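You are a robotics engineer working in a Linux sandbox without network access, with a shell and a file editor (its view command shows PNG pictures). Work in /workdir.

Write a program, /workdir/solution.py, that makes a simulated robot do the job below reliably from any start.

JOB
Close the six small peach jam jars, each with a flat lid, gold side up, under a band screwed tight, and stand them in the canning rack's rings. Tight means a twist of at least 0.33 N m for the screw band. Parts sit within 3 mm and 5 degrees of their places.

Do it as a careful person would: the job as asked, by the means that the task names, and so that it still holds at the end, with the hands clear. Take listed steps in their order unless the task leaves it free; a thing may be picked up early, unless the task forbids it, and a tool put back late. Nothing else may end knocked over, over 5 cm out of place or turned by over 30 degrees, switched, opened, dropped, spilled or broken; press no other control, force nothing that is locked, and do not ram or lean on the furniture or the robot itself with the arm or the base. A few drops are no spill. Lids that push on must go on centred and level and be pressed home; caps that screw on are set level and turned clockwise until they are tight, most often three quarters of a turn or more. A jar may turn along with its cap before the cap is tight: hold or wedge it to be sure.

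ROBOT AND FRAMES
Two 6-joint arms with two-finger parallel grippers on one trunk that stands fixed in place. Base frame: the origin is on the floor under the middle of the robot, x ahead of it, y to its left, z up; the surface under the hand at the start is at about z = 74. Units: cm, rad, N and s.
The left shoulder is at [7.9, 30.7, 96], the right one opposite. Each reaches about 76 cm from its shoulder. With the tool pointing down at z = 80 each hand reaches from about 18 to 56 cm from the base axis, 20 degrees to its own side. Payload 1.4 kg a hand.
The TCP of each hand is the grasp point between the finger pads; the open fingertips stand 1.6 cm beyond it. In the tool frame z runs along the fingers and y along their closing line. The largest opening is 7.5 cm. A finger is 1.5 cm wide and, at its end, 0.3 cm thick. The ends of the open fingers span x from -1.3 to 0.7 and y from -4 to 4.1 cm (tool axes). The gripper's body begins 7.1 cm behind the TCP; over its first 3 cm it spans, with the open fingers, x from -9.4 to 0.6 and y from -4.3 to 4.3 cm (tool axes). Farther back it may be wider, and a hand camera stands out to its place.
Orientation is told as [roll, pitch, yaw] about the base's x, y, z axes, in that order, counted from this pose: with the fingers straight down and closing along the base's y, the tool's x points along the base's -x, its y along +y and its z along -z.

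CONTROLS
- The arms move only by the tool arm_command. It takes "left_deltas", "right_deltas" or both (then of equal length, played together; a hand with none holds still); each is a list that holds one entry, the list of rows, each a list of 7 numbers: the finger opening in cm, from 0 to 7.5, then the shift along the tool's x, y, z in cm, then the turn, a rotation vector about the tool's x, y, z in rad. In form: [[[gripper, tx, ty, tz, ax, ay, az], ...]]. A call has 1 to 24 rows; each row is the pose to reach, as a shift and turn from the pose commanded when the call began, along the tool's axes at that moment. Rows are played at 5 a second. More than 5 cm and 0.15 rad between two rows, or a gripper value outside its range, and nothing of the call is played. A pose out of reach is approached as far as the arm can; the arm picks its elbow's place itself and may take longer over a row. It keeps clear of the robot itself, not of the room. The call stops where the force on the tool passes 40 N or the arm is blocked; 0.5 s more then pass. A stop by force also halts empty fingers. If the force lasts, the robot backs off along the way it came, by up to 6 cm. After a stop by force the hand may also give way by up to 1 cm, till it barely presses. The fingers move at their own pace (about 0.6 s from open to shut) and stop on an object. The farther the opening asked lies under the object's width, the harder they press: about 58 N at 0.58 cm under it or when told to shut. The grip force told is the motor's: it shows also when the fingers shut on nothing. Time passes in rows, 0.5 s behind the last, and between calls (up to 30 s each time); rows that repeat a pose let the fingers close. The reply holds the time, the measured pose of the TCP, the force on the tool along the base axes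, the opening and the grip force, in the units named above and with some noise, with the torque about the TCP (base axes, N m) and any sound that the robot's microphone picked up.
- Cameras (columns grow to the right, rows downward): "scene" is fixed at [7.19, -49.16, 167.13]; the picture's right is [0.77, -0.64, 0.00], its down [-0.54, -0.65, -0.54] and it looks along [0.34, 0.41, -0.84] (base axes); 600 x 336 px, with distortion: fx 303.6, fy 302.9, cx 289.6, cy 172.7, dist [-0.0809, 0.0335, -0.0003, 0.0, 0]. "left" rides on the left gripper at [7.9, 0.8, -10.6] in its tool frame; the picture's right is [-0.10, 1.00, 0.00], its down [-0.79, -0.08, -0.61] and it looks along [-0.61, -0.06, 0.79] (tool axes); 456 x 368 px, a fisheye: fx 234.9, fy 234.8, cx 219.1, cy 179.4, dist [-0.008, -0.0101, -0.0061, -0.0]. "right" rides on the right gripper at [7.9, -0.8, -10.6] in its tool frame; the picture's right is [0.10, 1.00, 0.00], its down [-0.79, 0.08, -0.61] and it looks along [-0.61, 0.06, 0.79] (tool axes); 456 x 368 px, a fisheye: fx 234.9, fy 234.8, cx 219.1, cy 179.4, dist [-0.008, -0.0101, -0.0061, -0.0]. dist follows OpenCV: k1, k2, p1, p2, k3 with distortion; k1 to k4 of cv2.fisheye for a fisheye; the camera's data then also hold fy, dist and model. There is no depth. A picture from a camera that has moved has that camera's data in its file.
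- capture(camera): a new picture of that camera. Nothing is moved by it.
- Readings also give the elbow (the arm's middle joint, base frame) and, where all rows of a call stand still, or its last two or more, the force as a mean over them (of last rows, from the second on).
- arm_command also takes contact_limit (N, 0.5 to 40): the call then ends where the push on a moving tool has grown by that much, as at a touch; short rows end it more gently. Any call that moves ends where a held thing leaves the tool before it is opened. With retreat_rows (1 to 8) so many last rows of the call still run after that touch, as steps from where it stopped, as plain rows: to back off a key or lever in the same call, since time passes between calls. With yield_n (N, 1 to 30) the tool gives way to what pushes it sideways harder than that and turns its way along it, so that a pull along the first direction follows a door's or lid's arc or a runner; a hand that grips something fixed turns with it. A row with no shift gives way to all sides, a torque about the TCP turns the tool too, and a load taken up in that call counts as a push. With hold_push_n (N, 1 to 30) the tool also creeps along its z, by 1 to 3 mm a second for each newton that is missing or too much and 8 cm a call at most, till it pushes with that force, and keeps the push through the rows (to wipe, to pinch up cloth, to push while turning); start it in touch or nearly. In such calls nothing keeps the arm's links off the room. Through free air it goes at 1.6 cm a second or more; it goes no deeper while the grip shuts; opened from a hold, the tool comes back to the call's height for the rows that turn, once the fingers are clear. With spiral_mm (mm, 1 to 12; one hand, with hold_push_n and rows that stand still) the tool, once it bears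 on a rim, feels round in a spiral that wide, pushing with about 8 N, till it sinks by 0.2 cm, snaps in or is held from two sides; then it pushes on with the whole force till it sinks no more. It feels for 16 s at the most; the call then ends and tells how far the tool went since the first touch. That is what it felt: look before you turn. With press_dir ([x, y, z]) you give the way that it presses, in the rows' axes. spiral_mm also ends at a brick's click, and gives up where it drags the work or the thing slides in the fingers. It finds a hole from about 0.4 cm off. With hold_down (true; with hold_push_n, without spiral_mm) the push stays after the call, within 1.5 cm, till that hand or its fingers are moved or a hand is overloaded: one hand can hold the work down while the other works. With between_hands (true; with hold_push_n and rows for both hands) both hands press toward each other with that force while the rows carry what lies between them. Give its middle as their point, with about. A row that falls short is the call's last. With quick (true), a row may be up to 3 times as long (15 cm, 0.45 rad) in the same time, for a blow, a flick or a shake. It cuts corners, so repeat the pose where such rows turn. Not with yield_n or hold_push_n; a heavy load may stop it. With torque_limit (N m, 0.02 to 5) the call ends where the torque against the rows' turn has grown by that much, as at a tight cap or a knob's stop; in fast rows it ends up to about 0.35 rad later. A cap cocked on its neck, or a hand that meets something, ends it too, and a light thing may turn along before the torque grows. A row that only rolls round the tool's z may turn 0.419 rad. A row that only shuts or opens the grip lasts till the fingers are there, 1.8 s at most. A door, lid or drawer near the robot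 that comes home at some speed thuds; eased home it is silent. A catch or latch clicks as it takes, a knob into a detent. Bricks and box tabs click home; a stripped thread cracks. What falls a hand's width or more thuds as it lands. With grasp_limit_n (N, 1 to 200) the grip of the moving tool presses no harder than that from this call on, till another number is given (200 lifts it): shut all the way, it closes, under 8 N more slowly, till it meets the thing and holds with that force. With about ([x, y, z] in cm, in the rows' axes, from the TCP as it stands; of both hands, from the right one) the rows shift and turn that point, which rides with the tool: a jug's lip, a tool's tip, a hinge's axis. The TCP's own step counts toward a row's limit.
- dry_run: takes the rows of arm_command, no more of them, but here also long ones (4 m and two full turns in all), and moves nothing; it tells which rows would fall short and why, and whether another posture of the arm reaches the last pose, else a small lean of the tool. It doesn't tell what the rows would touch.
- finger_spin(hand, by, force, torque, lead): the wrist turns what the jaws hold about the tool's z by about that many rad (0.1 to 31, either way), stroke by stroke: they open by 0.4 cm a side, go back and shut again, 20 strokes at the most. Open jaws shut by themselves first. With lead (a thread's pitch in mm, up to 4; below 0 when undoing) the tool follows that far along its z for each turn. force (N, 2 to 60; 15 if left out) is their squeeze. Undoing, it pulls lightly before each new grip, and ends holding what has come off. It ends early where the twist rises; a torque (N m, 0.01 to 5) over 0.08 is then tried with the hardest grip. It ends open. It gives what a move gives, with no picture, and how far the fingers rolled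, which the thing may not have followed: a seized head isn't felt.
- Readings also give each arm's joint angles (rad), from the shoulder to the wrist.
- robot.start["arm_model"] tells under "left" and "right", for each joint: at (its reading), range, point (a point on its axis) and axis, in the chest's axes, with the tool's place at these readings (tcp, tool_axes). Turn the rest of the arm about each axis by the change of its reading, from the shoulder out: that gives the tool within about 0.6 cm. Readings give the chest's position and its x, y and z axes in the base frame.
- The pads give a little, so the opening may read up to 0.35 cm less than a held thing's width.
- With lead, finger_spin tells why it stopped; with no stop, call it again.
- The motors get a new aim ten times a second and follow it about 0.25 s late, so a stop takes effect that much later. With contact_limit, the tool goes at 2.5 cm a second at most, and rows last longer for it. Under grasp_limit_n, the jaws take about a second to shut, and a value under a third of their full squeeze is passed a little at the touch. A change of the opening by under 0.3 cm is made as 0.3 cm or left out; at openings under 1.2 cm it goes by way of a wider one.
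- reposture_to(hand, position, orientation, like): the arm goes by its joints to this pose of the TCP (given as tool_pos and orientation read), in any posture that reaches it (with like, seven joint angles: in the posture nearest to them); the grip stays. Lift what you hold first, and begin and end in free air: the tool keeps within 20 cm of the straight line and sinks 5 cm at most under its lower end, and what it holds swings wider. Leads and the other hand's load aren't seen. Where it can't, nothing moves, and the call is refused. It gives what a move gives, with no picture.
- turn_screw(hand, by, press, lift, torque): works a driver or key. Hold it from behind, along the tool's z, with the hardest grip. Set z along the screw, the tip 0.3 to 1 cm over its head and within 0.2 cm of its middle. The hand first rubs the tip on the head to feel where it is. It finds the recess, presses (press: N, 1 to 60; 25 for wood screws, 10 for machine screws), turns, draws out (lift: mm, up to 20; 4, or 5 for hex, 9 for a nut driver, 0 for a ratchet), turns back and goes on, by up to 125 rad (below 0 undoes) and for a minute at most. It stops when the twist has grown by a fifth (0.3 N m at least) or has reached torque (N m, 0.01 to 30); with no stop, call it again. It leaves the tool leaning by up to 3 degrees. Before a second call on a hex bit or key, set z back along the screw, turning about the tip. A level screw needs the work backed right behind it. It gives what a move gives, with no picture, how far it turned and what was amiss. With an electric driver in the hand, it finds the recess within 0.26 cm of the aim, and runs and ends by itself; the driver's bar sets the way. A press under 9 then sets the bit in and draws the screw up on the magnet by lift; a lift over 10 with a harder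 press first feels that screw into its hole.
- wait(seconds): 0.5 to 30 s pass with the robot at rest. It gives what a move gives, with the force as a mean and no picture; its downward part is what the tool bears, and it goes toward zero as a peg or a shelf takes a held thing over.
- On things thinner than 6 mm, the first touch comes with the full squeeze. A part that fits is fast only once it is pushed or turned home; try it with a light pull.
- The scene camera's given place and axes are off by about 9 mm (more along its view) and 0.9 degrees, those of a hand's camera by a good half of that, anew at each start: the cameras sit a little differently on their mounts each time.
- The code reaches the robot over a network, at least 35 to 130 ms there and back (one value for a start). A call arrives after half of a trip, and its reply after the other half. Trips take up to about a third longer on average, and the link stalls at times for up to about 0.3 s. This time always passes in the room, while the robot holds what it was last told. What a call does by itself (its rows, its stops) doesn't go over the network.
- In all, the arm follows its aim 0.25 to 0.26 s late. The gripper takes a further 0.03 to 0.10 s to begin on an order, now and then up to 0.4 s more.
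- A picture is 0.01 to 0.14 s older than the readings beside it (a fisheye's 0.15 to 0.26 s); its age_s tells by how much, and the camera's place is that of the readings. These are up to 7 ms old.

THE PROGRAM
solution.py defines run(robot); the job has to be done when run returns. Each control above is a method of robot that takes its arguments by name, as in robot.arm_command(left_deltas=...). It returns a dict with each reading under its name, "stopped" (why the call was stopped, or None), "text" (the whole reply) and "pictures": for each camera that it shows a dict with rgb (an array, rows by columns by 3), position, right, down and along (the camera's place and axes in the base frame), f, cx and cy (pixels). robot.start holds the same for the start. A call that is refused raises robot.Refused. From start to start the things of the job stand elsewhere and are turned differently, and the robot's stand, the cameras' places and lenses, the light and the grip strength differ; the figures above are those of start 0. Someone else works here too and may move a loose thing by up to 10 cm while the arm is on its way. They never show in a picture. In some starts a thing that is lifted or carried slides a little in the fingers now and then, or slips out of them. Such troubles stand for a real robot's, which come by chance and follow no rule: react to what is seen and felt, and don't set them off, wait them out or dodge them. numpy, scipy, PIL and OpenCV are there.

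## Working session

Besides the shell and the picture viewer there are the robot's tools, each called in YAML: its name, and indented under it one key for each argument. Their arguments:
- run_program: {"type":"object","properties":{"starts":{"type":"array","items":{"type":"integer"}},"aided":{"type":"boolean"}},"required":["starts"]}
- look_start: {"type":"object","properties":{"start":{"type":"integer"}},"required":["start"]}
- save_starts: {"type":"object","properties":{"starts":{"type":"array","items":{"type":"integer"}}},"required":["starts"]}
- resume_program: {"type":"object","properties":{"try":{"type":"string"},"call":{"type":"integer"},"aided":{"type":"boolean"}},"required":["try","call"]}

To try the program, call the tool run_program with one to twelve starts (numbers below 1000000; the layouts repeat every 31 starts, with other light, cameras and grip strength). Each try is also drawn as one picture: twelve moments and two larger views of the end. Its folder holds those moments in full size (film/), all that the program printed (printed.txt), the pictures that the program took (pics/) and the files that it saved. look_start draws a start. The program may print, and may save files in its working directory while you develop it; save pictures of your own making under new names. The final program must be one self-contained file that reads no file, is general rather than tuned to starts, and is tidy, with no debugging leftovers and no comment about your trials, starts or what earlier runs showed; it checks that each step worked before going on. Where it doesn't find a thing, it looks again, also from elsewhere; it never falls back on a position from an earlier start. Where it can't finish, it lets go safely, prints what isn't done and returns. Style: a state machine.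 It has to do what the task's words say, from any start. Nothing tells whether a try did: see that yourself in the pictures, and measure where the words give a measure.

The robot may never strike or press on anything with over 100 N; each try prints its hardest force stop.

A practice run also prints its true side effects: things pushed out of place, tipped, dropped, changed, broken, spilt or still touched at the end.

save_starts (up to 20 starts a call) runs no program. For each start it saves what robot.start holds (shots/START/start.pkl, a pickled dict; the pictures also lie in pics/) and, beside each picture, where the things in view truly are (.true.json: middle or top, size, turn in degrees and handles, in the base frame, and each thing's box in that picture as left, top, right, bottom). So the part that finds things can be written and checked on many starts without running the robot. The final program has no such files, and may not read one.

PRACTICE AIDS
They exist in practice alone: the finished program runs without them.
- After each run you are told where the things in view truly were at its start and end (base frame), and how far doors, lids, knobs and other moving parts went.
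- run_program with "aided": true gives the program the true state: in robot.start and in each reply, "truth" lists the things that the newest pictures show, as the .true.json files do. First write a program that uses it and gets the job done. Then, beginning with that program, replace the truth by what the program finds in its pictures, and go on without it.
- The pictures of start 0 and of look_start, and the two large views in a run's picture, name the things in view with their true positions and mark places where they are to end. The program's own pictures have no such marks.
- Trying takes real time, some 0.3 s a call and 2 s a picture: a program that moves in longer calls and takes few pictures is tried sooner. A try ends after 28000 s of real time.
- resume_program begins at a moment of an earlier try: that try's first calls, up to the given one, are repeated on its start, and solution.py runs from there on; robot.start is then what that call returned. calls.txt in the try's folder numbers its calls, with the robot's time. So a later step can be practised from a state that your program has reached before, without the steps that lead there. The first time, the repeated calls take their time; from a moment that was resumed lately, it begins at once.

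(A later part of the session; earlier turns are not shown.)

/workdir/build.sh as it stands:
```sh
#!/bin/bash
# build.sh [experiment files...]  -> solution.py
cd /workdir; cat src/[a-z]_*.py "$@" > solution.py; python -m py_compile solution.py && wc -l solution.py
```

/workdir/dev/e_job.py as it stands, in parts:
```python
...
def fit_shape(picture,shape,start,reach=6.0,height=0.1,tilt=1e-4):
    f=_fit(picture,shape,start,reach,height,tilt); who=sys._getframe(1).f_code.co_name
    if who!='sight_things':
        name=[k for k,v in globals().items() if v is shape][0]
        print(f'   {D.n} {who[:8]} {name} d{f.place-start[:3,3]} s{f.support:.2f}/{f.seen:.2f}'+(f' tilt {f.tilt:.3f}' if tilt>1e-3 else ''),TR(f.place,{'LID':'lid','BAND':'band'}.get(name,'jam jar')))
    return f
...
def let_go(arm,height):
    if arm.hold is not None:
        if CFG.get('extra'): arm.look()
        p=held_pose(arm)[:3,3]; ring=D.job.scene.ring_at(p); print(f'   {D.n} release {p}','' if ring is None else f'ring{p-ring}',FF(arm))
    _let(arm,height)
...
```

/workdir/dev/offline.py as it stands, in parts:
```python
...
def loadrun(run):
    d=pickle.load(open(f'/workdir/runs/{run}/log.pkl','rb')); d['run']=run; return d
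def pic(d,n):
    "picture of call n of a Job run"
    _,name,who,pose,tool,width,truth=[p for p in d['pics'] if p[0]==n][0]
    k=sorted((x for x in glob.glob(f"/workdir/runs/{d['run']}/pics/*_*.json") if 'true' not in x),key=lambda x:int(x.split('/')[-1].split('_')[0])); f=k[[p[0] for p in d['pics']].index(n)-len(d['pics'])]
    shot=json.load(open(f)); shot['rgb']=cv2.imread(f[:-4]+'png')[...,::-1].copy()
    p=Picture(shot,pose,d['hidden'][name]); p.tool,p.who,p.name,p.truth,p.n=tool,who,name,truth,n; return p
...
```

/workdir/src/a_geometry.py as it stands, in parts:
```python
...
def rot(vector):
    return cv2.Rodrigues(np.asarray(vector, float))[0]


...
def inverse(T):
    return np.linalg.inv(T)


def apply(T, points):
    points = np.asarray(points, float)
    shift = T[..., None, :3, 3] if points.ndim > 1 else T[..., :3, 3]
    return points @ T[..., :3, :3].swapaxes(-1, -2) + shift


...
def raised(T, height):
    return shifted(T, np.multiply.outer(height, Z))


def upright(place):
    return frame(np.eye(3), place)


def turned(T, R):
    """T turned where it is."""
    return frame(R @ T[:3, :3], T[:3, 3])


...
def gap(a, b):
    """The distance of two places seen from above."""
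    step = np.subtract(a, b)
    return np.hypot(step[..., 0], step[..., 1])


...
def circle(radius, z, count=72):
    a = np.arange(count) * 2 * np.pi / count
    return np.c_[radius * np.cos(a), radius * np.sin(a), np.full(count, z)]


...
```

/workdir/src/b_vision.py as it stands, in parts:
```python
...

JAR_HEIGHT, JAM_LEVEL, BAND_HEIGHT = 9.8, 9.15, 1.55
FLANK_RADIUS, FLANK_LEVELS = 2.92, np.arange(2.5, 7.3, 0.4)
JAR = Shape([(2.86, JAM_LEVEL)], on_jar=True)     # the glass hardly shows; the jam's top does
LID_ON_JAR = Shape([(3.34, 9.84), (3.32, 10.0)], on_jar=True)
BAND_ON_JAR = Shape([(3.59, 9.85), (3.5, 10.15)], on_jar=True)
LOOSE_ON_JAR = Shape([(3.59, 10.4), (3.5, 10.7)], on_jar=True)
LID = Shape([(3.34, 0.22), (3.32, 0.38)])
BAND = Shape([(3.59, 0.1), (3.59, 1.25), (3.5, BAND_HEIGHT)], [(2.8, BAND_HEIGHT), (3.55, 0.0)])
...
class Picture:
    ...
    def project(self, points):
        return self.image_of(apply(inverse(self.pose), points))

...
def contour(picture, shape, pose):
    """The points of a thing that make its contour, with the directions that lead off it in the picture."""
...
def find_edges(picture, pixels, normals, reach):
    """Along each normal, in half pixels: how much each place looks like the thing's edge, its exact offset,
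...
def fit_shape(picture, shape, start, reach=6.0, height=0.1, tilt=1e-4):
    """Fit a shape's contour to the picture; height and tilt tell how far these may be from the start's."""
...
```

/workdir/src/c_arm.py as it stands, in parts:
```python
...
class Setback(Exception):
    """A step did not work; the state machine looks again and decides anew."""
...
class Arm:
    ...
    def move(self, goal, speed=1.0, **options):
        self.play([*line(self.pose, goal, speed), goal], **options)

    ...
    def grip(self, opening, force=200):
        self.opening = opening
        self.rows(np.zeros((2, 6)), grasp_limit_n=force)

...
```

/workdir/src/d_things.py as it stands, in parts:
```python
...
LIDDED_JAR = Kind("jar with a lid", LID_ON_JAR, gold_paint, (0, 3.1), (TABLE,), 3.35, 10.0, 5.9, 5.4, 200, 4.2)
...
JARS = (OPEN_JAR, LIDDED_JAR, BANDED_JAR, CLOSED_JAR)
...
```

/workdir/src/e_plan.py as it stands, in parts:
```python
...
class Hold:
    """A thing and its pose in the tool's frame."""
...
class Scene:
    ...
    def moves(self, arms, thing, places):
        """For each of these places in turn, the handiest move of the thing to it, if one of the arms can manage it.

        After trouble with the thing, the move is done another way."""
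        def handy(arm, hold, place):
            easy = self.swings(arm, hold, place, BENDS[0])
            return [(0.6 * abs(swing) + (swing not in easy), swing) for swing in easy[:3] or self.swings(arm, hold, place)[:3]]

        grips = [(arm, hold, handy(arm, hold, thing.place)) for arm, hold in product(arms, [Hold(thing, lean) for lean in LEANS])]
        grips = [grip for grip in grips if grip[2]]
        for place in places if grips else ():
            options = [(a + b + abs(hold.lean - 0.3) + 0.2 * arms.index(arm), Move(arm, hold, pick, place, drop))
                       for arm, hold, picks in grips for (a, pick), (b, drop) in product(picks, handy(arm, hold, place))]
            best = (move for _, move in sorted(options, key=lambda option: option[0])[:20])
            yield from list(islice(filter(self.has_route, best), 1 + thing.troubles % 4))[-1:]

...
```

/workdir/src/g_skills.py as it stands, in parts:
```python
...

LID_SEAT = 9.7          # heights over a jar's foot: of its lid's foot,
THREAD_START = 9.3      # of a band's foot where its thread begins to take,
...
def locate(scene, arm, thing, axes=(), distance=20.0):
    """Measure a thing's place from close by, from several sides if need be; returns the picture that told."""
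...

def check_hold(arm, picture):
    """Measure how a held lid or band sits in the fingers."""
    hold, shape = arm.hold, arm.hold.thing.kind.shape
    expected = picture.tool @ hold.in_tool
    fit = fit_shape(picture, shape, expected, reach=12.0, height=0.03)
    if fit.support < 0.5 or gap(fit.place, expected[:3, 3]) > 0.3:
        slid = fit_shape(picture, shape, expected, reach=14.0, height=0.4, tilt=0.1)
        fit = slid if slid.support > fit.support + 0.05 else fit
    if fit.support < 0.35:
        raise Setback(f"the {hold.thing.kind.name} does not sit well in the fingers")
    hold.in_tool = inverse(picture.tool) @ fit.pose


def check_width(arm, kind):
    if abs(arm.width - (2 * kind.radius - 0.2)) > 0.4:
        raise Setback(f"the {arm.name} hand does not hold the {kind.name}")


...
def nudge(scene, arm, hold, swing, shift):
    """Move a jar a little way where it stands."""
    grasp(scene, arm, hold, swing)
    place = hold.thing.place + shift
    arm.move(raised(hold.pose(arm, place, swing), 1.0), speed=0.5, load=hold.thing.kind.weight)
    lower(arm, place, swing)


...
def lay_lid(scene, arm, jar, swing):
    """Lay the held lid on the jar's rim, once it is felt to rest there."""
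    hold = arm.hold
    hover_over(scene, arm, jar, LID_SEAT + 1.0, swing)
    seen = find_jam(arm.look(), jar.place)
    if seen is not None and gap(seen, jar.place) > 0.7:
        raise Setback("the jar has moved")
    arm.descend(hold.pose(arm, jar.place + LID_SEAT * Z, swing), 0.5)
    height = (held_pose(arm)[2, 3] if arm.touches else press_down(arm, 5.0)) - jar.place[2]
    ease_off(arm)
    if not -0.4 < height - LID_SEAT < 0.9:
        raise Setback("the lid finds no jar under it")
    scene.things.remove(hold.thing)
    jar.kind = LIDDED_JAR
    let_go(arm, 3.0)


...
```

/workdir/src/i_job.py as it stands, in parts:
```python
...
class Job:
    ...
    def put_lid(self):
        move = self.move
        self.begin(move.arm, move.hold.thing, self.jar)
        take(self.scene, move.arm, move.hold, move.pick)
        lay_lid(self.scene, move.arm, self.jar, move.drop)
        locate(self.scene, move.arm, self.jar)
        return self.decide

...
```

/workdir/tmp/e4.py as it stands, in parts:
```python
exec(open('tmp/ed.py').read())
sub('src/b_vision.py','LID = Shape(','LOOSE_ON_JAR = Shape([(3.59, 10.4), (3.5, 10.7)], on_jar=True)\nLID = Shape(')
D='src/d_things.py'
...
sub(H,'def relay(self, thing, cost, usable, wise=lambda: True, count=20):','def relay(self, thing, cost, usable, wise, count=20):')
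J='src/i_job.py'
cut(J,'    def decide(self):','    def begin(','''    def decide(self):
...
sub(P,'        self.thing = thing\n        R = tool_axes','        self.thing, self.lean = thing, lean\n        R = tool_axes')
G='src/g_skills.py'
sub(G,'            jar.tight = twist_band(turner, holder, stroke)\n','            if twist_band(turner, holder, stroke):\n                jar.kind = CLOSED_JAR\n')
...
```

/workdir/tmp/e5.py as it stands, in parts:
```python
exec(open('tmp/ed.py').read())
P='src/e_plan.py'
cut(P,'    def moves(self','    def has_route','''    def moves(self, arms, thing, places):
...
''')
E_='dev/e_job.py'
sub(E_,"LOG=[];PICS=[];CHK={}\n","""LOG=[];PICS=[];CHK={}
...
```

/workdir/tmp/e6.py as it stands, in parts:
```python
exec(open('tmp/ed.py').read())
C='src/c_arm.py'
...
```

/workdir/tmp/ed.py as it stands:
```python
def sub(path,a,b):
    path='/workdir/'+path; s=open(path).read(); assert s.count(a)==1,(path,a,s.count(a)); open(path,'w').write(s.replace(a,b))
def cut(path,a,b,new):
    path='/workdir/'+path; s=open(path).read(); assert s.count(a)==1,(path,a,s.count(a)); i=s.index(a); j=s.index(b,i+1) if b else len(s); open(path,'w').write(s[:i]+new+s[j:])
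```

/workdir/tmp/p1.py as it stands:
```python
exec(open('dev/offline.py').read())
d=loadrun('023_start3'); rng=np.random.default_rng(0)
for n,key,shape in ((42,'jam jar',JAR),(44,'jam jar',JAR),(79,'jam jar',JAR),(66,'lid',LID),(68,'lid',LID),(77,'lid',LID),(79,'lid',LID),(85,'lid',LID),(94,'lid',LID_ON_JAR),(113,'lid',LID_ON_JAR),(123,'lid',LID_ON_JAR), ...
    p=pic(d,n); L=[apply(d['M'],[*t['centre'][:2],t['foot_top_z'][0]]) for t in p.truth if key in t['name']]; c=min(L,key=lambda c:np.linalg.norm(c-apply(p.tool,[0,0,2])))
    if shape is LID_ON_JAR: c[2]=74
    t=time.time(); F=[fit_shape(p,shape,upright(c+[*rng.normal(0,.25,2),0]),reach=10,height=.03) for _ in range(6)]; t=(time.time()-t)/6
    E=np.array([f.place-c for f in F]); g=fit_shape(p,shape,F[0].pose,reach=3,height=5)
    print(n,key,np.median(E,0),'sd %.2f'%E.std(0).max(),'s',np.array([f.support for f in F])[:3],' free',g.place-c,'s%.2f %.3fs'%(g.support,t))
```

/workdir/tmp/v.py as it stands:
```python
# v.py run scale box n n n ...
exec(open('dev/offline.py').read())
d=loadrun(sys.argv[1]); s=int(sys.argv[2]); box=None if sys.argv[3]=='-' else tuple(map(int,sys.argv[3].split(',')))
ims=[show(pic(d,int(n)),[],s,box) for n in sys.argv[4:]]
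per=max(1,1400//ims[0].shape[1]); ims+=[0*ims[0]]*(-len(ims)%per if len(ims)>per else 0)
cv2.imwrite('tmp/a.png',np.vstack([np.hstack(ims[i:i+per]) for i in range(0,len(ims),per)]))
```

```bash
cd /workdir && cat > tmp/p2.py <<'E'
exec(open('dev/offline.py').read())
d=loadrun('023_start3'); ims=[]
for n in (79,85):
    p=pic(d,n); L=[apply(d['M'],[*t['centre'][:2],t['centre'][2]-.2]) for t in p.truth if 'lid' in t['name']]; c=min(L,key=lambda c:np.linalg.norm(c-apply(p.tool,[0,0,2])))
    f=fit_shape(p,LID,upright(c),reach=8,height=5,tilt=1e-4); s=6
    im=cv2.resize(p.rgb[...,::-1],None,fx=s,fy=s,interpolation=cv2.INTER_CUBIC)
    for z,col in ((0,(255,0,0)),(.4,(0,255,0))):
        for u in p.project(c+circle(3.35,z,48)): cv2.circle(im,tuple(np.round((u+.5)*s-.5).astype(int).tolist()),1,col,-1)
    pts,nr=contour(p,LID,f.pose); px=p.project(apply(f.pose,pts)); m,o,seen=find_edges(p,px,nr,4)
    for i in range(len(px)):
        if m[i].any(): u=px[i]+nr[i]*o[i,m[i].argmax()]; cv2.circle(im,tuple(np.round((u+.5)*s-.5).astype(int).tolist()),1,(0,0,255),-1)
    ims.append(cv2.getRectSubPix(im,(690,480),((p.project(c)+.5)*s).tolist()))
cv2.imwrite('tmp/a.png',np.hstack(ims))
E
rm -f tmp/a.png; python tmp/p2.py
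```

```text
(no output)
```

View /workdir/tmp/a.png

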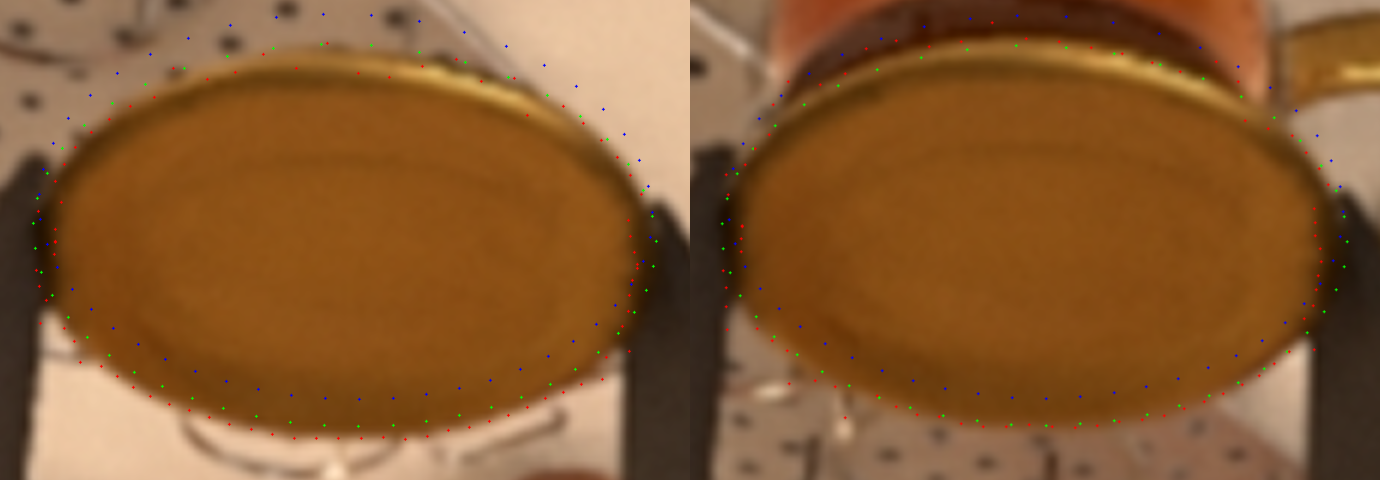

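```bash
cd /workdir && cat > tmp/e7.py <<'E'
exec(open('tmp/ed.py').read())
sub('src/b_vision.py','9.8, 9.15, 1.55','9.8, 9.05, 1.55')
sub('src/b_vision.py','[(3.34, 9.84), (3.32, 10.0)]','[(3.35, 9.94), (3.33, 10.03)]')
sub('src/b_vision.py','[(3.34, 0.22), (3.32, 0.38)]','[(3.35, 0.34), (3.33, 0.43)]')
cut('src/g_skills.py','def check_hold(','def check_width(','''def check_hold(arm, picture):
    """Measure how a held lid or band sits in the fingers, in which it may have slid or tipped."""
    hold, shape = arm.hold, arm.hold.thing.kind.shape
    expected = picture.tool @ hold.in_tool
    fit = fit_shape(picture, shape, expected, reach=10.0, height=0.03)
    if fit.support < 0.6:
        starts = (raised(turned(expected, rot(tip * picture.tool[:3, 1])), slide)
                  for slide, tip in product((0.0, -0.3, -0.6), (0.0, -0.1, 0.1, -0.2, 0.2)))
        slid = max((fit_shape(picture, shape, start, 12.0, 0.2, 0.05) for start in starts), key=lambda fit: fit.support)
        fit = slid if slid.support > fit.support + 0.12 else fit
    if fit.support < 0.4:
        raise Setback(f"the {hold.thing.kind.name} does not sit well in the fingers")
    hold.in_tool = inverse(picture.tool) @ fit.pose


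''')
sub('src/g_skills.py','''    scene.things.remove(hold.thing)
    jar.kind = LIDDED_JAR
    let_go(arm, 3.0)
''','''    hold.thing.place = jar.place + LID_SEAT * Z
    jar.kind = LIDDED_JAR
    let_go(arm, 3.0)


def centre_lid(scene, arm, hold, jar, swing):
    """A lid settles in the middle of the rim; one that has stayed on its edge is moved there."""
    lid = hold.thing
    for _ in range(3):
        locate(scene, arm, lid)
        if gap(lid.place, jar.place) < 0.25:
            break
        nudge(scene, arm, Hold(lid, hold.lean), swing, (jar.place - lid.place) * [1, 1, 0])
    jar.place[:2] = lid.place[:2]
''')
sub('src/g_skills.py','"""Move a jar a little way where it stands."""','"""Move a thing a little way where it stands."""')
sub('src/g_skills.py','LID_SEAT = 9.7 ','LID_SEAT = 9.65')
sub('src/i_job.py','''        locate(self.scene, move.arm, self.jar)
''','''        centre_lid(self.scene, move.arm, move.hold, self.jar, move.drop)
        self.scene.things.remove(move.hold.thing)
''')
sub('dev/e_job.py',"if who!='sight_things':","if who not in('sight_things','<genexpr>'):")
E
python tmp/e7.py; python tmp/p1.py | grep -v band; grep -n "def check_hold" -A3 src/g_skills.py | head -3; echo '{"cache":true,"extra":true,"stop":{"shift":2},"max_calls":450,"max_setbacks":2}' > dev/cfg.json; ./build.sh dev/e_job.py; timeout 500 python tmp/fake.py 3 | tail -3
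```

```text
42 jam jar [-0.03 -0.08  0.  ] sd 0.00 s [0.65 0.63 0.63]  free [-0.31  0.01  0.23] s0.71 0.006s
44 jam jar [0.01 0.12 0.01] sd 0.00 s [0.6  0.6  0.61]  free [-0.15  0.15  0.1 ] s0.67 0.006s
79 jam jar [-0.03  0.09 -0.  ] sd 0.00 s [0.85 0.87 0.85]  free [-0.02  0.1  -0.03] s0.87 0.005s
66 lid [0.34 0.13 0.  ] sd 0.00 s [0.76 0.77 0.77]  free [0.11 0.11 0.27] s0.83 0.006s
68 lid [ 0.53 -0.08  0.  ] sd 0.01 s [0.71 0.71 0.71]  free [ 0.21 -0.13  0.25] s0.83 0.006s
77 lid [ 0.67 -0.22  0.  ] sd 0.08 s [0.71 0.68 0.69]  free [ 0.61 -0.21  0.06] s0.69 0.006s
79 lid [ 0.26  0.2  -0.  ] sd 0.00 s [0.68 0.67 0.67]  free [ 0.4   0.29 -0.11] s0.76 0.006s
85 lid [0.12 0.13 0.01] sd 0.00 s [0.61 0.62 0.63]  free [ 0.04 -0.03  0.14] s0.77 0.006s
94 lid [-0.08  0.06  0.  ] sd 0.00 s [1. 1. 1.]  free [-0.11  0.02  0.1 ] s0.98 0.006s
113 lid [-0.18 -0.03  0.01] sd 0.00 s [0.87 0.87 0.88]  free [-0.14 -0.04  0.18] s0.91 0.007s
123 lid [-0.07 -0.05  0.01] sd 0.00 s [1. 1. 1.]  free [-0.07 -0.06  0.08] s1.00 0.007s
45:def check_hold(arm, picture):
46-    """Measure how a held lid or band sits in the fingers, in which it may have slid or tipped."""
47-    hold, shape = arm.hold, arm.hold.thing.kind.shape
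2031 solution.pyTraceback (most recent call last):
  File "/workdir/tmp/fake.py", line 26, in <module>
    for s in sys.argv[1:]: fake(int(s))
                           ~~~~^^^^^^^^
  File "/workdir/tmp/fake.py", line 25, in fake
    t=time.time(); J.run(); print(s,'calls',N[0],'%.0fs'%(time.time()-t))
                   ~~~~~^^
  File "/workdir/src/i_job.py", line 25, in run
    state = state()
  File "/workdir/src/i_job.py", line 111, in shift
    take(self.scene, move.arm, move.hold, move.pick)
    ~~~~^^^^^^^^^^^^^^^^^^^^^^^^^^^^^^^^^^^^^^^^^^^^
  File "/workdir/src/g_skills.py", line 109, in take
    grasp(scene, arm, hold, swing)
    ~~~~~^^^^^^^^^^^^^^^^^^^^^^^^^
  File "/workdir/src/g_skills.py", line 85, in grasp
    locate(scene, arm, thing, axes=[hold.pose(arm, thing.place, swing)[:3, :3]])
    ~~~~~~^^^^^^^^^^^^^^^^^^^^^^^^^^^^^^^^^^^^^^^^^^^^^^^^^^^^^^^^^^^^^^^^^^^^^^
  File "/workdir/src/g_skills.py", line 23, in locate
    fit = fit_shape(picture, thing.kind.shape, upright(thing.place), reach=12.0)
  File "/workdir/tmp/fake.py", line 24, in <lambda>
    g.update(fit_shape=lambda p,sh,start,**k:Fit(start,1,1,0),paint_share=lambda *a:1,find_jam=lambda p,x:x,rack_holes=lambda p:[],rack_shift=lambda *a:None,find_ledge=lambda p:J.scene.ledge,sight_things=lambda p:[],calibrate_arms=lambda sc,a:sc.rack,find_things=lambda *a:[Thing(CLOSED_JAR if t.kind is BANDED_JAR else t.kind,t.place.copy()) for t in J.scene.things])
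                                             ~~~^^^^^^^^^^^^^
TypeError: Fit.__init__() takes 4 positional arguments but 5 were given
```

```bash
cd /workdir && sed -i 's/Fit(start,1,1,0)/Fit(start,1,1)/; s/lambda p,sh,start,\*\*k/lambda p,sh,start,*a,**k/' tmp/fake.py && cat > tmp/e7.py <<'E'
exec(open('tmp/ed.py').read())
sub('src/e_plan.py','abs(hold.lean - 0.3) + 0.2','abs(hold.lean - ideal) + 0.2')
sub('src/e_plan.py','''        grips = [grip for grip in grips if grip[2]]
''','''        grips = [grip for grip in grips if grip[2]]
        ideal = 0.3 if thing.kind in JARS else 0.0      # flat things are measured best from straight above
''')
E
python tmp/e7.py; ./build.sh dev/e_job.py; timeout 500 python tmp/fake.py 3 0 | tail -4
```

```text
2032 solution.py
All six jars are closed tight and stand in the rack.
3 calls 775 3s
All six jars are closed tight and stand in the rack.
0 calls 751 3s
```

run_program:
  starts: [0,2,3,14]
  aided: true

```text
start 0: the program ran to its end; ended at 716 s after 441 calls; force stops 0; side effects: none; picture: runs/024_start0/film.png
truly, at the start (base frame, cm): canning rack middle [51.3, 3.7, 75.6], turned -88.0 degrees; small peach jam jar middle [43.5, 56.7, 78.9], turned 111.0 degrees; flat jam lid middle [42.4, -21.0, 76.0], turned -178.0 degrees; small peach jam jar middle [72.5, 40.2, 78.9], turned -143.0 degrees; flat jam lid middle [42.7, -31.0, 76.0], turned -178.0 degrees; small peach jam jar middle [37.0, 28.5, 78.9], turned 84.0 degrees; flat jam lid middle [43.0, -41.0, 76.0], turned -178.0 degrees; small peach jam jar middle [60.8, 51.6, 78.9], turned 48.0 degrees; flat jam lid middle [52.4, -20.7, 76.0], turned -178.0 degrees; small peach jam jar middle [49.4, 27.3, 78.9], turned 119.0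 degrees; flat jam lid middle [52.7, -30.7, 76.0], turned -178.0 degrees; small peach jam jar middle [61.7, 30.3, 78.9], turned -105.0 degrees; flat jam lid middle [53.0, -40.7, 76.0], turned -178.0 degrees; screw band middle [31.4, -6.5, 74.8], turned 176.0 degrees; screw band middle [52.5, 40.7, 74.8], turned 164.0 degrees; screw band middle [31.6, -17.4, 74.8], turned 177.0 degrees
truly, at the end (base frame, cm): canning rack middle [51.3, 3.7, 75.6], turned -88.0 degrees; small peach jam jar middle [43.5, 56.7, 78.9], turned 111.0 degrees; flat jam lid middle [56.0, 3.9, 84.3], turned 138.0 degrees; small peach jam jar middle [72.5, 40.2, 78.9], turned -143.0 degrees; flat jam lid middle [56.3, -5.9, 84.3], turned 110.0 degrees; small peach jam jar middle [56.3, -5.9, 79.4], turned -90.0 degrees; flat jam lid middle [43.0, -41.0, 76.0], turned -178.0 degrees; small peach jam jar middle [60.8, 51.6, 78.9], turned 48.0 degrees; flat jam lid middle [52.4, -20.7, 76.0], turned -178.0 degrees; small peach jam jar middle [55.9, 3.9, 79.4], turned -9.0 degrees; flat jam lid middle [52.7, -30.7, 76.0], turned -178.0 degrees; small peach jam jar middle [61.7, 30.3, 78.9], turned -105.0 degrees; flat jam lid middle [53.0, -40.7, 76.0], turned -178.0 degrees; screw band middle [31.4, -6.5, 74.8], turned 176.0 degrees; screw band middle [52.5, 40.7, 74.8], turned 164.0 degrees; screw band middle [55.9, 3.9, 83.9], turned -132.0 degrees
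441 calls 441 setbacks 0 cpu 8

start 2: the program ran to its end; ended at 681 s after 450 calls; force stops 0; side effects: jj lid1 is still touched; picture: runs/024_start2/film.png
truly, at the start (base frame, cm): canning rack middle [44.7, 15.6, 75.6], turned -7.0 degrees; small peach jam jar middle [62.7, 56.6, 78.9], turned -141.0 degrees; flat jam lid middle [48.5, -8.3, 76.0], turned 171.0 degrees; small peach jam jar middle [42.8, 59.6, 78.9], turned 41.0 degrees; flat jam lid middle [46.9, -18.1, 76.0], turned 171.0 degrees; small peach jam jar middle [41.0, 32.4, 78.9], turned -174.0 degrees; flat jam lid middle [45.3, -28.0, 76.0], turned 171.0 degrees; small peach jam jar middle [48.9, 48.2, 78.9], turned 90.0 degrees; flat jam lid middle [58.4, -9.9, 76.0], turned 171.0 degrees; small peach jam jar middle [61.7, 33.9, 78.9], turned -87.0 degrees; flat jam lid middle [56.8, -19.8, 76.0], turned 171.0 degrees; small peach jam jar middle [52.4, 35.7, 78.9], turned 82.0 degrees; flat jam lid middle [55.1, -29.6, 76.0], turned 171.0 degrees; screw band middle [33.2, -6.1, 74.8], turned -104.0 degrees; screw band middle [30.2, 32.2, 74.8], turned -79.0 degrees; screw band middle [31.2, -26.3, 74.8], turned -179.0 degrees
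truly, at the end (base frame, cm): canning rack middle [44.7, 15.6, 75.6], turned -7.0 degrees; small peach jam jar middle [62.7, 56.6, 78.9], turned -141.0 degrees; flat jam lid middle [48.5, -8.3, 76.0], turned 171.0 degrees; small peach jam jar middle [42.8, 59.6, 78.9], turned 41.0 degrees; flat jam lid middle [29.2, -18.8, 85.0], turned -179.0 degrees; flat jam lid middle [53.8, 9.9, 84.3], turned 137.0 degrees; small peach jam jar middle [48.9, 48.2, 78.9], turned 90.0 degrees; flat jam lid middle [58.4, -9.9, 76.0], turned 171.0 degrees; small peach jam jar middle [61.7, 33.9, 78.9], turned -87.0 degrees; flat jam lid middle [56.8, -19.8, 76.0], turned 171.0 degrees; small peach jam jar middle [29.4, -18.9, 78.9], turned 10.0 degrees; flat jam lid middle [55.1, -29.6, 76.0], turned 171.0 degrees; screw band middle [33.2, -6.1, 74.8], turned -104.0 degrees; screw band middle [30.2, 32.2, 74.8], turned -79.0 degrees; screw band middle [53.8, 9.9, 83.9], turned -68.0 degrees; screw band middle [35.0, 42.3, 74.8], turned -169.0 degrees
450 calls 450 setbacks 0 cpu 8

start 3: the program ran to its end; ended at 706 s after 450 calls; force stops 0; side effects: jj band4 is still touched; picture: runs/024_start3/film.png
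truly, at the start (base frame, cm): canning rack middle [48.8, 8.7, 75.6], turned -90.0 degrees; small peach jam jar middle [52.1, 61.5, 78.9], turned -67.0 degrees; flat jam lid middle [50.9, -15.1, 76.0], turned 172.0 degrees; small peach jam jar middle [52.2, 45.7, 78.9], turned 146.0 degrees; flat jam lid middle [49.4, -25.0, 76.0], turned 172.0 degrees; small peach jam jar middle [52.0, 32.9, 78.9], turned 162.0 degrees; flat jam lid middle [48.0, -34.9, 76.0], turned 172.0 degrees; small peach jam jar middle [71.7, 49.2, 78.9], turned 66.0 degrees; flat jam lid middle [60.8, -16.5, 76.0], turned 172.0 degrees; small peach jam jar middle [63.1, 33.1, 78.9], turned 85.0 degrees; flat jam lid middle [59.3, -26.4, 76.0], turned 172.0 degrees; small peach jam jar middle [63.6, 20.6, 78.9], turned -172.0 degrees; flat jam lid middle [57.9, -36.3, 76.0], turned 172.0 degrees; screw band middle [31.5, 6.3, 74.8], turned 122.0 degrees; screw band middle [33.2, 25.6, 74.8], turned -111.0 degrees; screw band middle [31.7, -18.9, 74.8], turned 166.0 degrees
truly, at the end (base frame, cm): canning rack middle [48.8, 8.7, 75.6], turned -90.0 degrees; small peach jam jar middle [52.1, 61.5, 78.9], turned -67.0 degrees; flat jam lid middle [34.7, -25.5, 95.9], turned -15.0 degrees; small peach jam jar middle [52.2, 45.7, 78.9], turned 146.0 degrees; flat jam lid middle [49.6, -25.0, 76.0], turned 172.0 degrees; small peach jam jar middle [34.7, -25.5, 91.0], turned -102.0 degrees; flat jam lid middle [53.5, -1.0, 84.3], turned 102.0 degrees; small peach jam jar middle [71.7, 49.2, 78.9], turned 66.0 degrees; flat jam lid middle [60.8, -16.5, 76.0], turned 172.0 degrees; small peach jam jar middle [63.1, 33.1, 78.9], turned 85.0 degrees; flat jam lid middle [59.3, -26.4, 76.0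], turned 172.0 degrees; small peach jam jar middle [53.5, -1.0, 79.4], turned 26.0 degrees; flat jam lid middle [57.9, -36.3, 76.0], turned 172.0 degrees; screw band middle [31.5, 6.3, 74.8], turned 122.0 degrees; screw band middle [53.5, -1.0, 83.9], turned 176.0 degrees; screw band middle [34.7, -25.5, 95.8], turned -7.0 degrees
339 put_lid: the lid finds no jar under it
450 calls 450 setbacks 1 cpu 10

start 14: the program ran to its end; ended at 200 s after 118 calls; force stops 0; side effects: jj band4 is still touched; picture: runs/024_start14/film.png
truly, at the start (base frame, cm): canning rack middle [40.6, 19.8, 75.6], turned -89.0 degrees; small peach jam jar middle [33.9, 70.8, 78.9], turned 120.0 degrees; flat jam lid middle [32.8, -3.2, 76.0], turned 175.0 degrees; small peach jam jar middle [39.4, 58.9, 78.9], turned 133.0 degrees; flat jam lid middle [31.9, -13.2, 76.0], turned 175.0 degrees; small peach jam jar middle [33.2, 47.1, 78.9], turned -179.0 degrees; flat jam lid middle [31.1, -23.2, 76.0], turned 175.0 degrees; small peach jam jar middle [49.6, 65.7, 78.9], turned 10.0 degrees; flat jam lid middle [42.8, -4.1, 76.0], turned 175.0 degrees; small peach jam jar middle [63.0, 49.8, 78.9], turned -132.0 degrees; flat jam lid middle [41.9, -14.1, 76.0], turned 175.0 degrees; small peach jam jar middle [49.3, 43.7, 78.9], turned -177.0 degrees; flat jam lid middle [41.0, -24.0, 76.0], turned 175.0 degrees; screw band middle [19.5, -22.1, 74.8], turned -7.0 degrees; screw band middle [23.2, 47.6, 74.8], turned 98.0 degrees; screw band middle [59.2, -8.5, 74.8], turned -36.0 degrees
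truly, at the end (base frame, cm): canning rack middle [40.6, 19.8, 75.6], turned -89.0 degrees; small peach jam jar middle [33.9, 70.8, 78.9], turned 120.0 degrees; flat jam lid middle [32.8, -3.2, 76.0], turned 175.0 degrees; small peach jam jar middle [39.4, 58.9, 78.9], turned 133.0 degrees; flat jam lid middle [31.9, -13.2, 76.0], turned 175.0 degrees; small peach jam jar middle [24.4, 8.0, 78.9], turned 111.0 degrees; flat jam lid middle [24.3, 8.0, 83.8], turned -122.0 degrees; small peach jam jar middle [49.6, 65.7, 78.9], turned 10.0 degrees; flat jam lid middle [42.8, -4.1, 76.0], turned 175.0 degrees; small peach jam jar middle [63.0, 49.8, 78.9], turned -132.0 degrees; flat jam lid middle [41.9, -14.1, 76.0], turned 175.0 degrees; small peach jam jar middle [49.3, 43.7, 78.9], turned -177.0 degrees; flat jam lid middle [41.0, -24.0, 76.0], turned 175.0 degrees; screw band middle [19.5, -22.1, 74.8], turned -7.0 degrees; screw band middle [23.2, 47.6, 74.8], turned 98.0 degrees; screw band middle [59.2, -8.5, 74.8], turned -36.0 degrees
118 put_band: a pose is out of the right arm's reach
118 recover: there is no place for the band
118 recover: there is no place for the band
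118 calls 118 setbacks 3 cpu 5
```

```bash
cd /workdir && cat > tmp/tr.sh <<'E'
#!/bin/bash
# tr.sh run from to [grep-v pattern]
awk -v a=${2:-0} -v b=${3:-99999} '{n=$1+0; if($1 ~ /^[0-9]+$/) k=n} k>=a && k<=b' /workdir/runs/$1/trace.txt | grep -Ev "${4:-^$}" | sed -E 's/  +/ /g; s/\[ /[/g; s/ \]/]/g; s/true-est /T/; s/([ \[-])0\./\1./g; s/\/1\.00//; s/ t0$//; s/(\.[0-9]{2})[0-9]+/\1/g' | cut -c1-150
E
chmod +x tmp/tr.sh; tmp/tr.sh 024_start0 40 260; echo; tmp/tr.sh 024_start14 60
```

```text
40 SHIFT left open jar [37.02 28.47 74.] lean .30 .0 > [30.15 3.08 74.] .0
 42 locate JAR d[.13 -.02 -.] s0.86 T[.14 .12 .]
 44 last_loo JAR d[.05 .07 .01] s0.93 T[.09 .05 -.01]
 49 grasp [37.14 28.35 74.] F[-.6 .8 -.4] M[.04 -.02 -.01] w6.63
 51 lift [37.11 28.54 76.01] F[1.5 -.2 -5.1] M[-.01 .04 .01] w6.63
 58 release [30.03 3.08 74.13] F[.4 1.9 3.1] M[.02 .15 -.03] w6.63
60 PUT_LID right lid [43.05 -30.95 75.8] lean .00 .0 > [30.03 3.08 83.65] .0
 63 locate LID d[.04 .07 .05] s0.95 T[-.22 -.06 -.05]
 66 last_loo LID d[. -.1 .01] s0.81 T[-.22 .05 -.06]
 70 grasp [43.09 -31.04 75.85] F[.4 . .3] M[.01 .03 .] w6.54
 71 lift [42.85 -31.02 77.82] F[.2 .5 -1.3] M[-.02 .02 -.02] w6.54
 72 check_ho LID d[.07 .04 .01] s0.68/0.95 T[-.24 .04 -.13] t1
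 74 locate JAR d[.03 .24 .01] s0.71 T[.07 .16 -.01]
 74 check_ho LID d[.04 -.01 .02] s0.64 T[-.05 .01 -.61] t9
 78 hover_over [30.05 3.25 84.58] F[-1.6 -1.8 -1.6] M[.02 . .01] w6.54
 79 jam None
 82 press_down 83.79 [30.14 3.38 83.79] F[.8 1.3 7.9] M[-.14 -.17 -.02] w6.54
 84 release [30.12 3.38 83.86] F[. -.5 1.9] M[-.04 -.03 .01] w6.54
 88 locate LID d[.05 -.01 .01] s0.95 T[.02 .07 -.08]
88 PUT_BAND right band [31.58 -39.94 74.] lean .00 .0 > [30.12 3.32 83.31] 1.9
 90 locate BAND d[.03 -.09 .11] s0.71 
 93 last_loo BAND d[.02 .09 .04] s0.94 
 97 grasp [31.6 -40.05 74.13] F[.1 -.2 .2] M[-.01 -.01 -.04] w7.19
 98 lift [31.43 -39.82 76.5] F[.3 -1.1 .] M[. . .02] w7.19
 99 check_ho BAND d[-.07 .05 .02] s0.92/0.89 
 102 locate LID_ON_JAR d[-.11 -.16 .13] s0.96 T[.13 .33 -.14]
 102 check_ho BAND d[.01 . .02] s0.82/0.89 
 105 hover_over [30.05 3.13 84.49] F[.8 -.1 .] M[-.04 -.02 -.01] w7.19
 109 press_down 83.28 [29.79 2.69 83.29] F[.4 -1.1 7.4] M[.17 -.03 .01] w7.17
109 START_THREAD 
 112 turn_band [29.35 2.73 82.96] F[-1. -1.4 2.] M[.03 -.03 -.02] w7.17
 114 lift [28.88 2.81 75.94] F[.9 1.9 -4.1] M[. -.01 -.01] w7.17
114 SCREW_TIGHT 
 123 jam [. . .] T[-.11 .28 -.2] t1
 129 grip_jar_body F[.3 .2 1.3] M[.09 .04 -.02] w6.26
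 [132] stopped: stopped in row 4 (right hand): the torque grew by the amount asked; the commanded pose is now the measured one
 139 twist_band True [33.2 -26.03 85.34] F[-.8 .5 -2.2] M[.13 -.06 .15] w7.09
 151 release [29. 2.68 73.95] F[. -1.4 1.3] M[.08 -.14 .] w7.09
153 STAND_IN_RACK right closed jar [29. 2.68 74.14] lean .45 .0 > [56.66 -5.74 74.55] .0
 155 locate BAND_ON_JAR d[-.12 .13 -.03] s0.80 T[.06 .17 -.11]
 159 last_loo BAND_ON_JAR d[.07 -.04 -.01] s0.73 T[-.01 .21 -.1]
 162 grasp [28.87 2.82 74.11] F[-.3 -.8 -.1] M[.03 -.11 -.02] w7.07
 164 lift [28.84 2.55 76.03] F[.5 -1.1 -4.5] M[-.02 -.01 .] w7.07
 166 rack_shift [.02 -.08 .]
 181 release [56.6 -5.93 74.65] ring[-.05 -.19 .1] F[-1.6 .1 -.6] M[.04 -.05 .02] w7.07
183 CHECK_IN_RING 
 185 locate BAND_ON_JAR d[.01 .17 .01] s1.00 T[-.09 -.1 -.06]
 185 rack_shift [.03 .11 .]
 185 OFF [-.07 -.13 .] T[-.13 -.12 -.05]
185 SHIFT left open jar [49.48 27.28 74.] lean .30 .0 > [30.15 3.08 74.] .0
 188 locate JAR d[.07 -. -.] s0.82 T[.13 .08 .]
 191 last_loo JAR d[.02 -. .01] s0.89 T[.11 .08 -.01]
 198 grasp [49.55 27.29 74.] F[-1.5 -.4 .2] M[.11 -.05 -.01] w6.61
 200 lift [49.38 27.24 75.77] F[.5 1.1 -5.2] M[.01 .02 .01] w6.61
 207 release [30.08 3.03 74.12] F[-.1 1.2 3.9] M[-.07 .16 -.04] w6.61
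209 PUT_LID right lid [42.73 -20.92 75.8] lean .00 .0 > [30.08 3.03 83.65] .0
 212 locate LID d[. -.02 .06] s0.88 T[-.14 . -.06]
 215 last_loo LID d[.06 -.12 .02] s0.79 T[-.2 .12 -.09]
 219 grasp [42.78 -21.03 75.87] F[.5 -.5 .8] M[. -.01 -.03] w6.54
 220 lift [42.39 -21.13 77.99] F[.5 .6 -.3] M[. -.01 .02] w6.54
 221 check_ho LID d[.02 .04 .01] s0.66/0.97 T[-.12 .15 -.2] t1
 223 locate JAR d[.08 .2 .01] s0.78 T[-.02 .15 -.01]
 223 check_ho LID d[.01 -.01 .] s0.84 T[-.01 .02 -.64] t9
 227 hover_over [30.12 3.22 84.66] F[-1.2 -.2 -1.3] M[.03 .01 -.01] w6.54
 228 jam [.13 -.08 .] T[-.15 .23 -.01]
 231 press_down 83.60 [30.15 3.21 83.61] F[-1.1 -.4 6.6] M[.01 -.05 -.02] w6.54
 233 release [30.13 3.23 83.64] F[.1 .5 1.8] M[-.01 -.02 .01] w6.54
 237 locate LID d[-.11 .01 .01] s0.95 T[.08 .14 -.06]
237 PUT_BAND right band [31.86 -17.34 74.] lean .00 .0 > [30.06 3.24 83.31] 1.9
 239 locate BAND d[.09 -.2 .09] s0.81 T[-.15 .22 -.09]
 242 last_loo BAND d[-.01 -.05 .01] s0.88 T[-.14 .26 -.1]
 244 grasp [31.92 -17.51 74.1] F[-.3 .3 1.2] M[-.12 -.01 .03] w7.12
 245 lift [31.68 -17.69 76.13] F[-.1 .2 -1.4] M[.03 -.03 .02] w7.12
 246 check_ho BAND d[.01 .01 .02] s0.96/0.89 T[-.09 .26 -.15]
 249 locate LID_ON_JAR d[-.09 -.13 .12] s0.94 T[.17 .27 -.13]
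 249 check_ho BAND d[.01 -. .01] s0.83/0.89 T[.05 .21 -.19] t1
 256 hover_over [29.94 3.06 84.61] F[-1.7 -2.2 -.9] M[. -.01 -.04] w7.12
 260 press_down 83.30 [29.82 3.05 83.31] F[. .5 9.8] M[-.15 -.1 -.01] w7.12
260 START_THREAD 

 61 release [23.2 7.8 74.07] F[-.3 .4 2.4] M[-.1 .03 -.01] w6.6
63 PUT_LID right lid [30.48 -23.11 75.8] lean .00 .0 > [23.2 7.8 83.65] .0
 66 locate LID d[.03 .03 .04] s0.87 T[.43 -.11 -.04]
 68 last_loo LID d[.09 -.13 .01] s0.78 T[.34 .02 -.06]
 72 grasp [30.57 -23.21 75.85] F[.4 -.2 .2] M[.01 .03 -.01] w6.58
 73 lift [30.47 -23.28 78.05] F[.1 -.9 -1.] M[. .03 .] w6.58
 74 check_ho LID d[.01 .03 .01] s0.66/0.97 T[.36 .05 -.16]
 76 locate JAR d[-.22 .33 .01] s0.71 T[.16 -.13 -.01]
 76 check_ho LID d[.03 .03 .01] s0.77/0.96 T[.01 -.22 -.72] t9
 80 hover_over [22.95 8.1 84.56] F[.4 1. .2] M[-.04 -.01 .03] w6.58
 81 jam None
 84 press_down 83.55 [22.98 8.12 83.56] F[-.4 -.7 4.6] M[.08 .09 .] w6.58
 86 release [22.98 8.12 83.62] F[.3 1.3 .6] M[-.06 .02 .02] w6.58
 90 locate LID d[-.01 .07 .06] s0.94 T[.17 -.3 -.13]
90 PUT_BAND right band [20.61 -31.46 74.] lean .30 .0 > [22.97 8.2 83.31] -1.1
 92 locate BAND d[-.1 .1 .02] s0.58 T[-1.18 9.11 -.02]
 94 locate BAND d[-.15 .05 .03] s0.76 T[-1.14 9.16 -.03]
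 97 last_loo BAND d[.13 -.01 .05] s0.63 T[-1.27 9.17 -.08]
 102 grasp [20.53 -31.43 74.06] F[.1 .4 .1] M[.03 .02 -.02] w7.22
 103 lift [20.96 -31.44 76.5] F[-.6 -.4 -.5] M[-.01 -.02 .02] w7.22
 104 check_ho BAND d[.24 -.1 .01] s0.58/0.93 T[-1.88 9.3 -2.5]
 106 locate LID_ON_JAR d[-.05 -.14 .] s0.90 T[.22 -.05 -.02]
 106 check_ho BAND d[.05 -.01 .01] s0.74/0.93 
 110 hover_over [22.91 8.09 84.34] F[1.5 2.1 .] M[. . .01] w7.22
 114 press_down 82.76 [23.07 7.89 82.77] F[.3 1.6 8.4] M[-.29 -.05 .04] w7.11
 118 locate LID_ON_JAR d[.66 .02 .01] s1.00 T[.26 -.16 -.03]
 118 check_ho BAND d[-.19 .14 .] s0.46/0.93 
put_band: a pose is out of the right arm's reach
118 RECOVER 
recover: there is no place for the band
118 RECOVER 
recover: there is no place for the band
118 RECOVER 
calls 118 setbacks 3 cpu 5
```

```bash
cd /workdir && cat tmp/ev.py | head -20; python tmp/ev.py 024_start14 108 118 right; python tmp/v.py 024_start14 2 110,0,340,280 104 106 118
```

```text
exec(open('dev/offline.py').read())
d=loadrun(sys.argv[1]); a,b=int(sys.argv[2]),int(sys.argv[3]); h=sys.argv[4]
for n,c,kw,r in d['log']:
    if a<=n<=b:
        k=[x for x in kw if 'deltas' in x]
        rows=np.array(kw[k[0]][0]) if k else None
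        print(n,k[0][0] if k else c,len(rows) if k else '',rows[-1] if k else '',{x:y for x,y in kw.items() if 'deltas' not in x} or '','pos',np.array(r[h+'_tool_pos']),'F',np.array(r[h+'_contact_force']),'w',r[h+'_finger_gap'],r[h+'_gripper_force'],r.get('stopped') or '',r.get('sound') or '')
108 r 2 [ 0.   -0.46 -0.21  0.84  0.    0.01  0.01]  pos [22.91  8.68 86.86] F [0.  0.6 0.9] w 7.22 31.7  
109 r 2 [ 0.   -0.1   0.06  0.14 -0.   -0.   -0.  ]  pos [22.92  8.65 86.54] F [ 0.  -1.   0.8] w 7.22 31.9  
110 r 2 [ 0.    0.02  0.1  -0.15 -0.   -0.   -0.01]  pos [22.94  8.78 86.62] F [1.5 2.1 0. ] w 7.22 32.1  
111 r 2 [ 0.   -0.13 -0.04  0.32 -0.   -0.   -0.  ]  pos [22.96  8.77 86.49] F [1.  1.9 1.6] w 7.22 31.9  
112 r 2 [ 0.   -0.18 -0.03  0.52 -0.   -0.   -0.  ]  pos [22.91  8.74 86.34] F [1.4 1.6 3.5] w 7.22 31.5  
113 r 4 [ 0.   -0.3  -0.    0.68  0.   -0.01 -0.  ]  pos [22.77  8.7  86.25] F [ 0.  -0.7  5.4] w 7.22 31.5  
114 r 3 [ 0.   -1.89 -0.56  2.24  0.04 -0.05 -0.  ]  pos [23.07  8.64 85.04] F [0.3 1.6 8.4] w 7.11 31.6  
115 r 2 [ 0.    1.11  0.38 -1.31 -0.03  0.03  0.  ]  pos [23.02  8.68 85.2 ] F [1.2 3.1 5.8] w 7.11 30.9  
116 r 6 [ 0.    0.86  0.03 -2.35  0.   -0.    0.  ]  pos [23.5   8.77 85.86] F [ 0.5  0.7 -0.4] w 7.11 31.0  
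117 r 13 [ 0.    2.64  3.91 -7.68  0.1  -0.45 -1.09]  pos [23.34 12.21 94.03] F [-1.1  1.5 -0.1] w 7.11 30.9  
```

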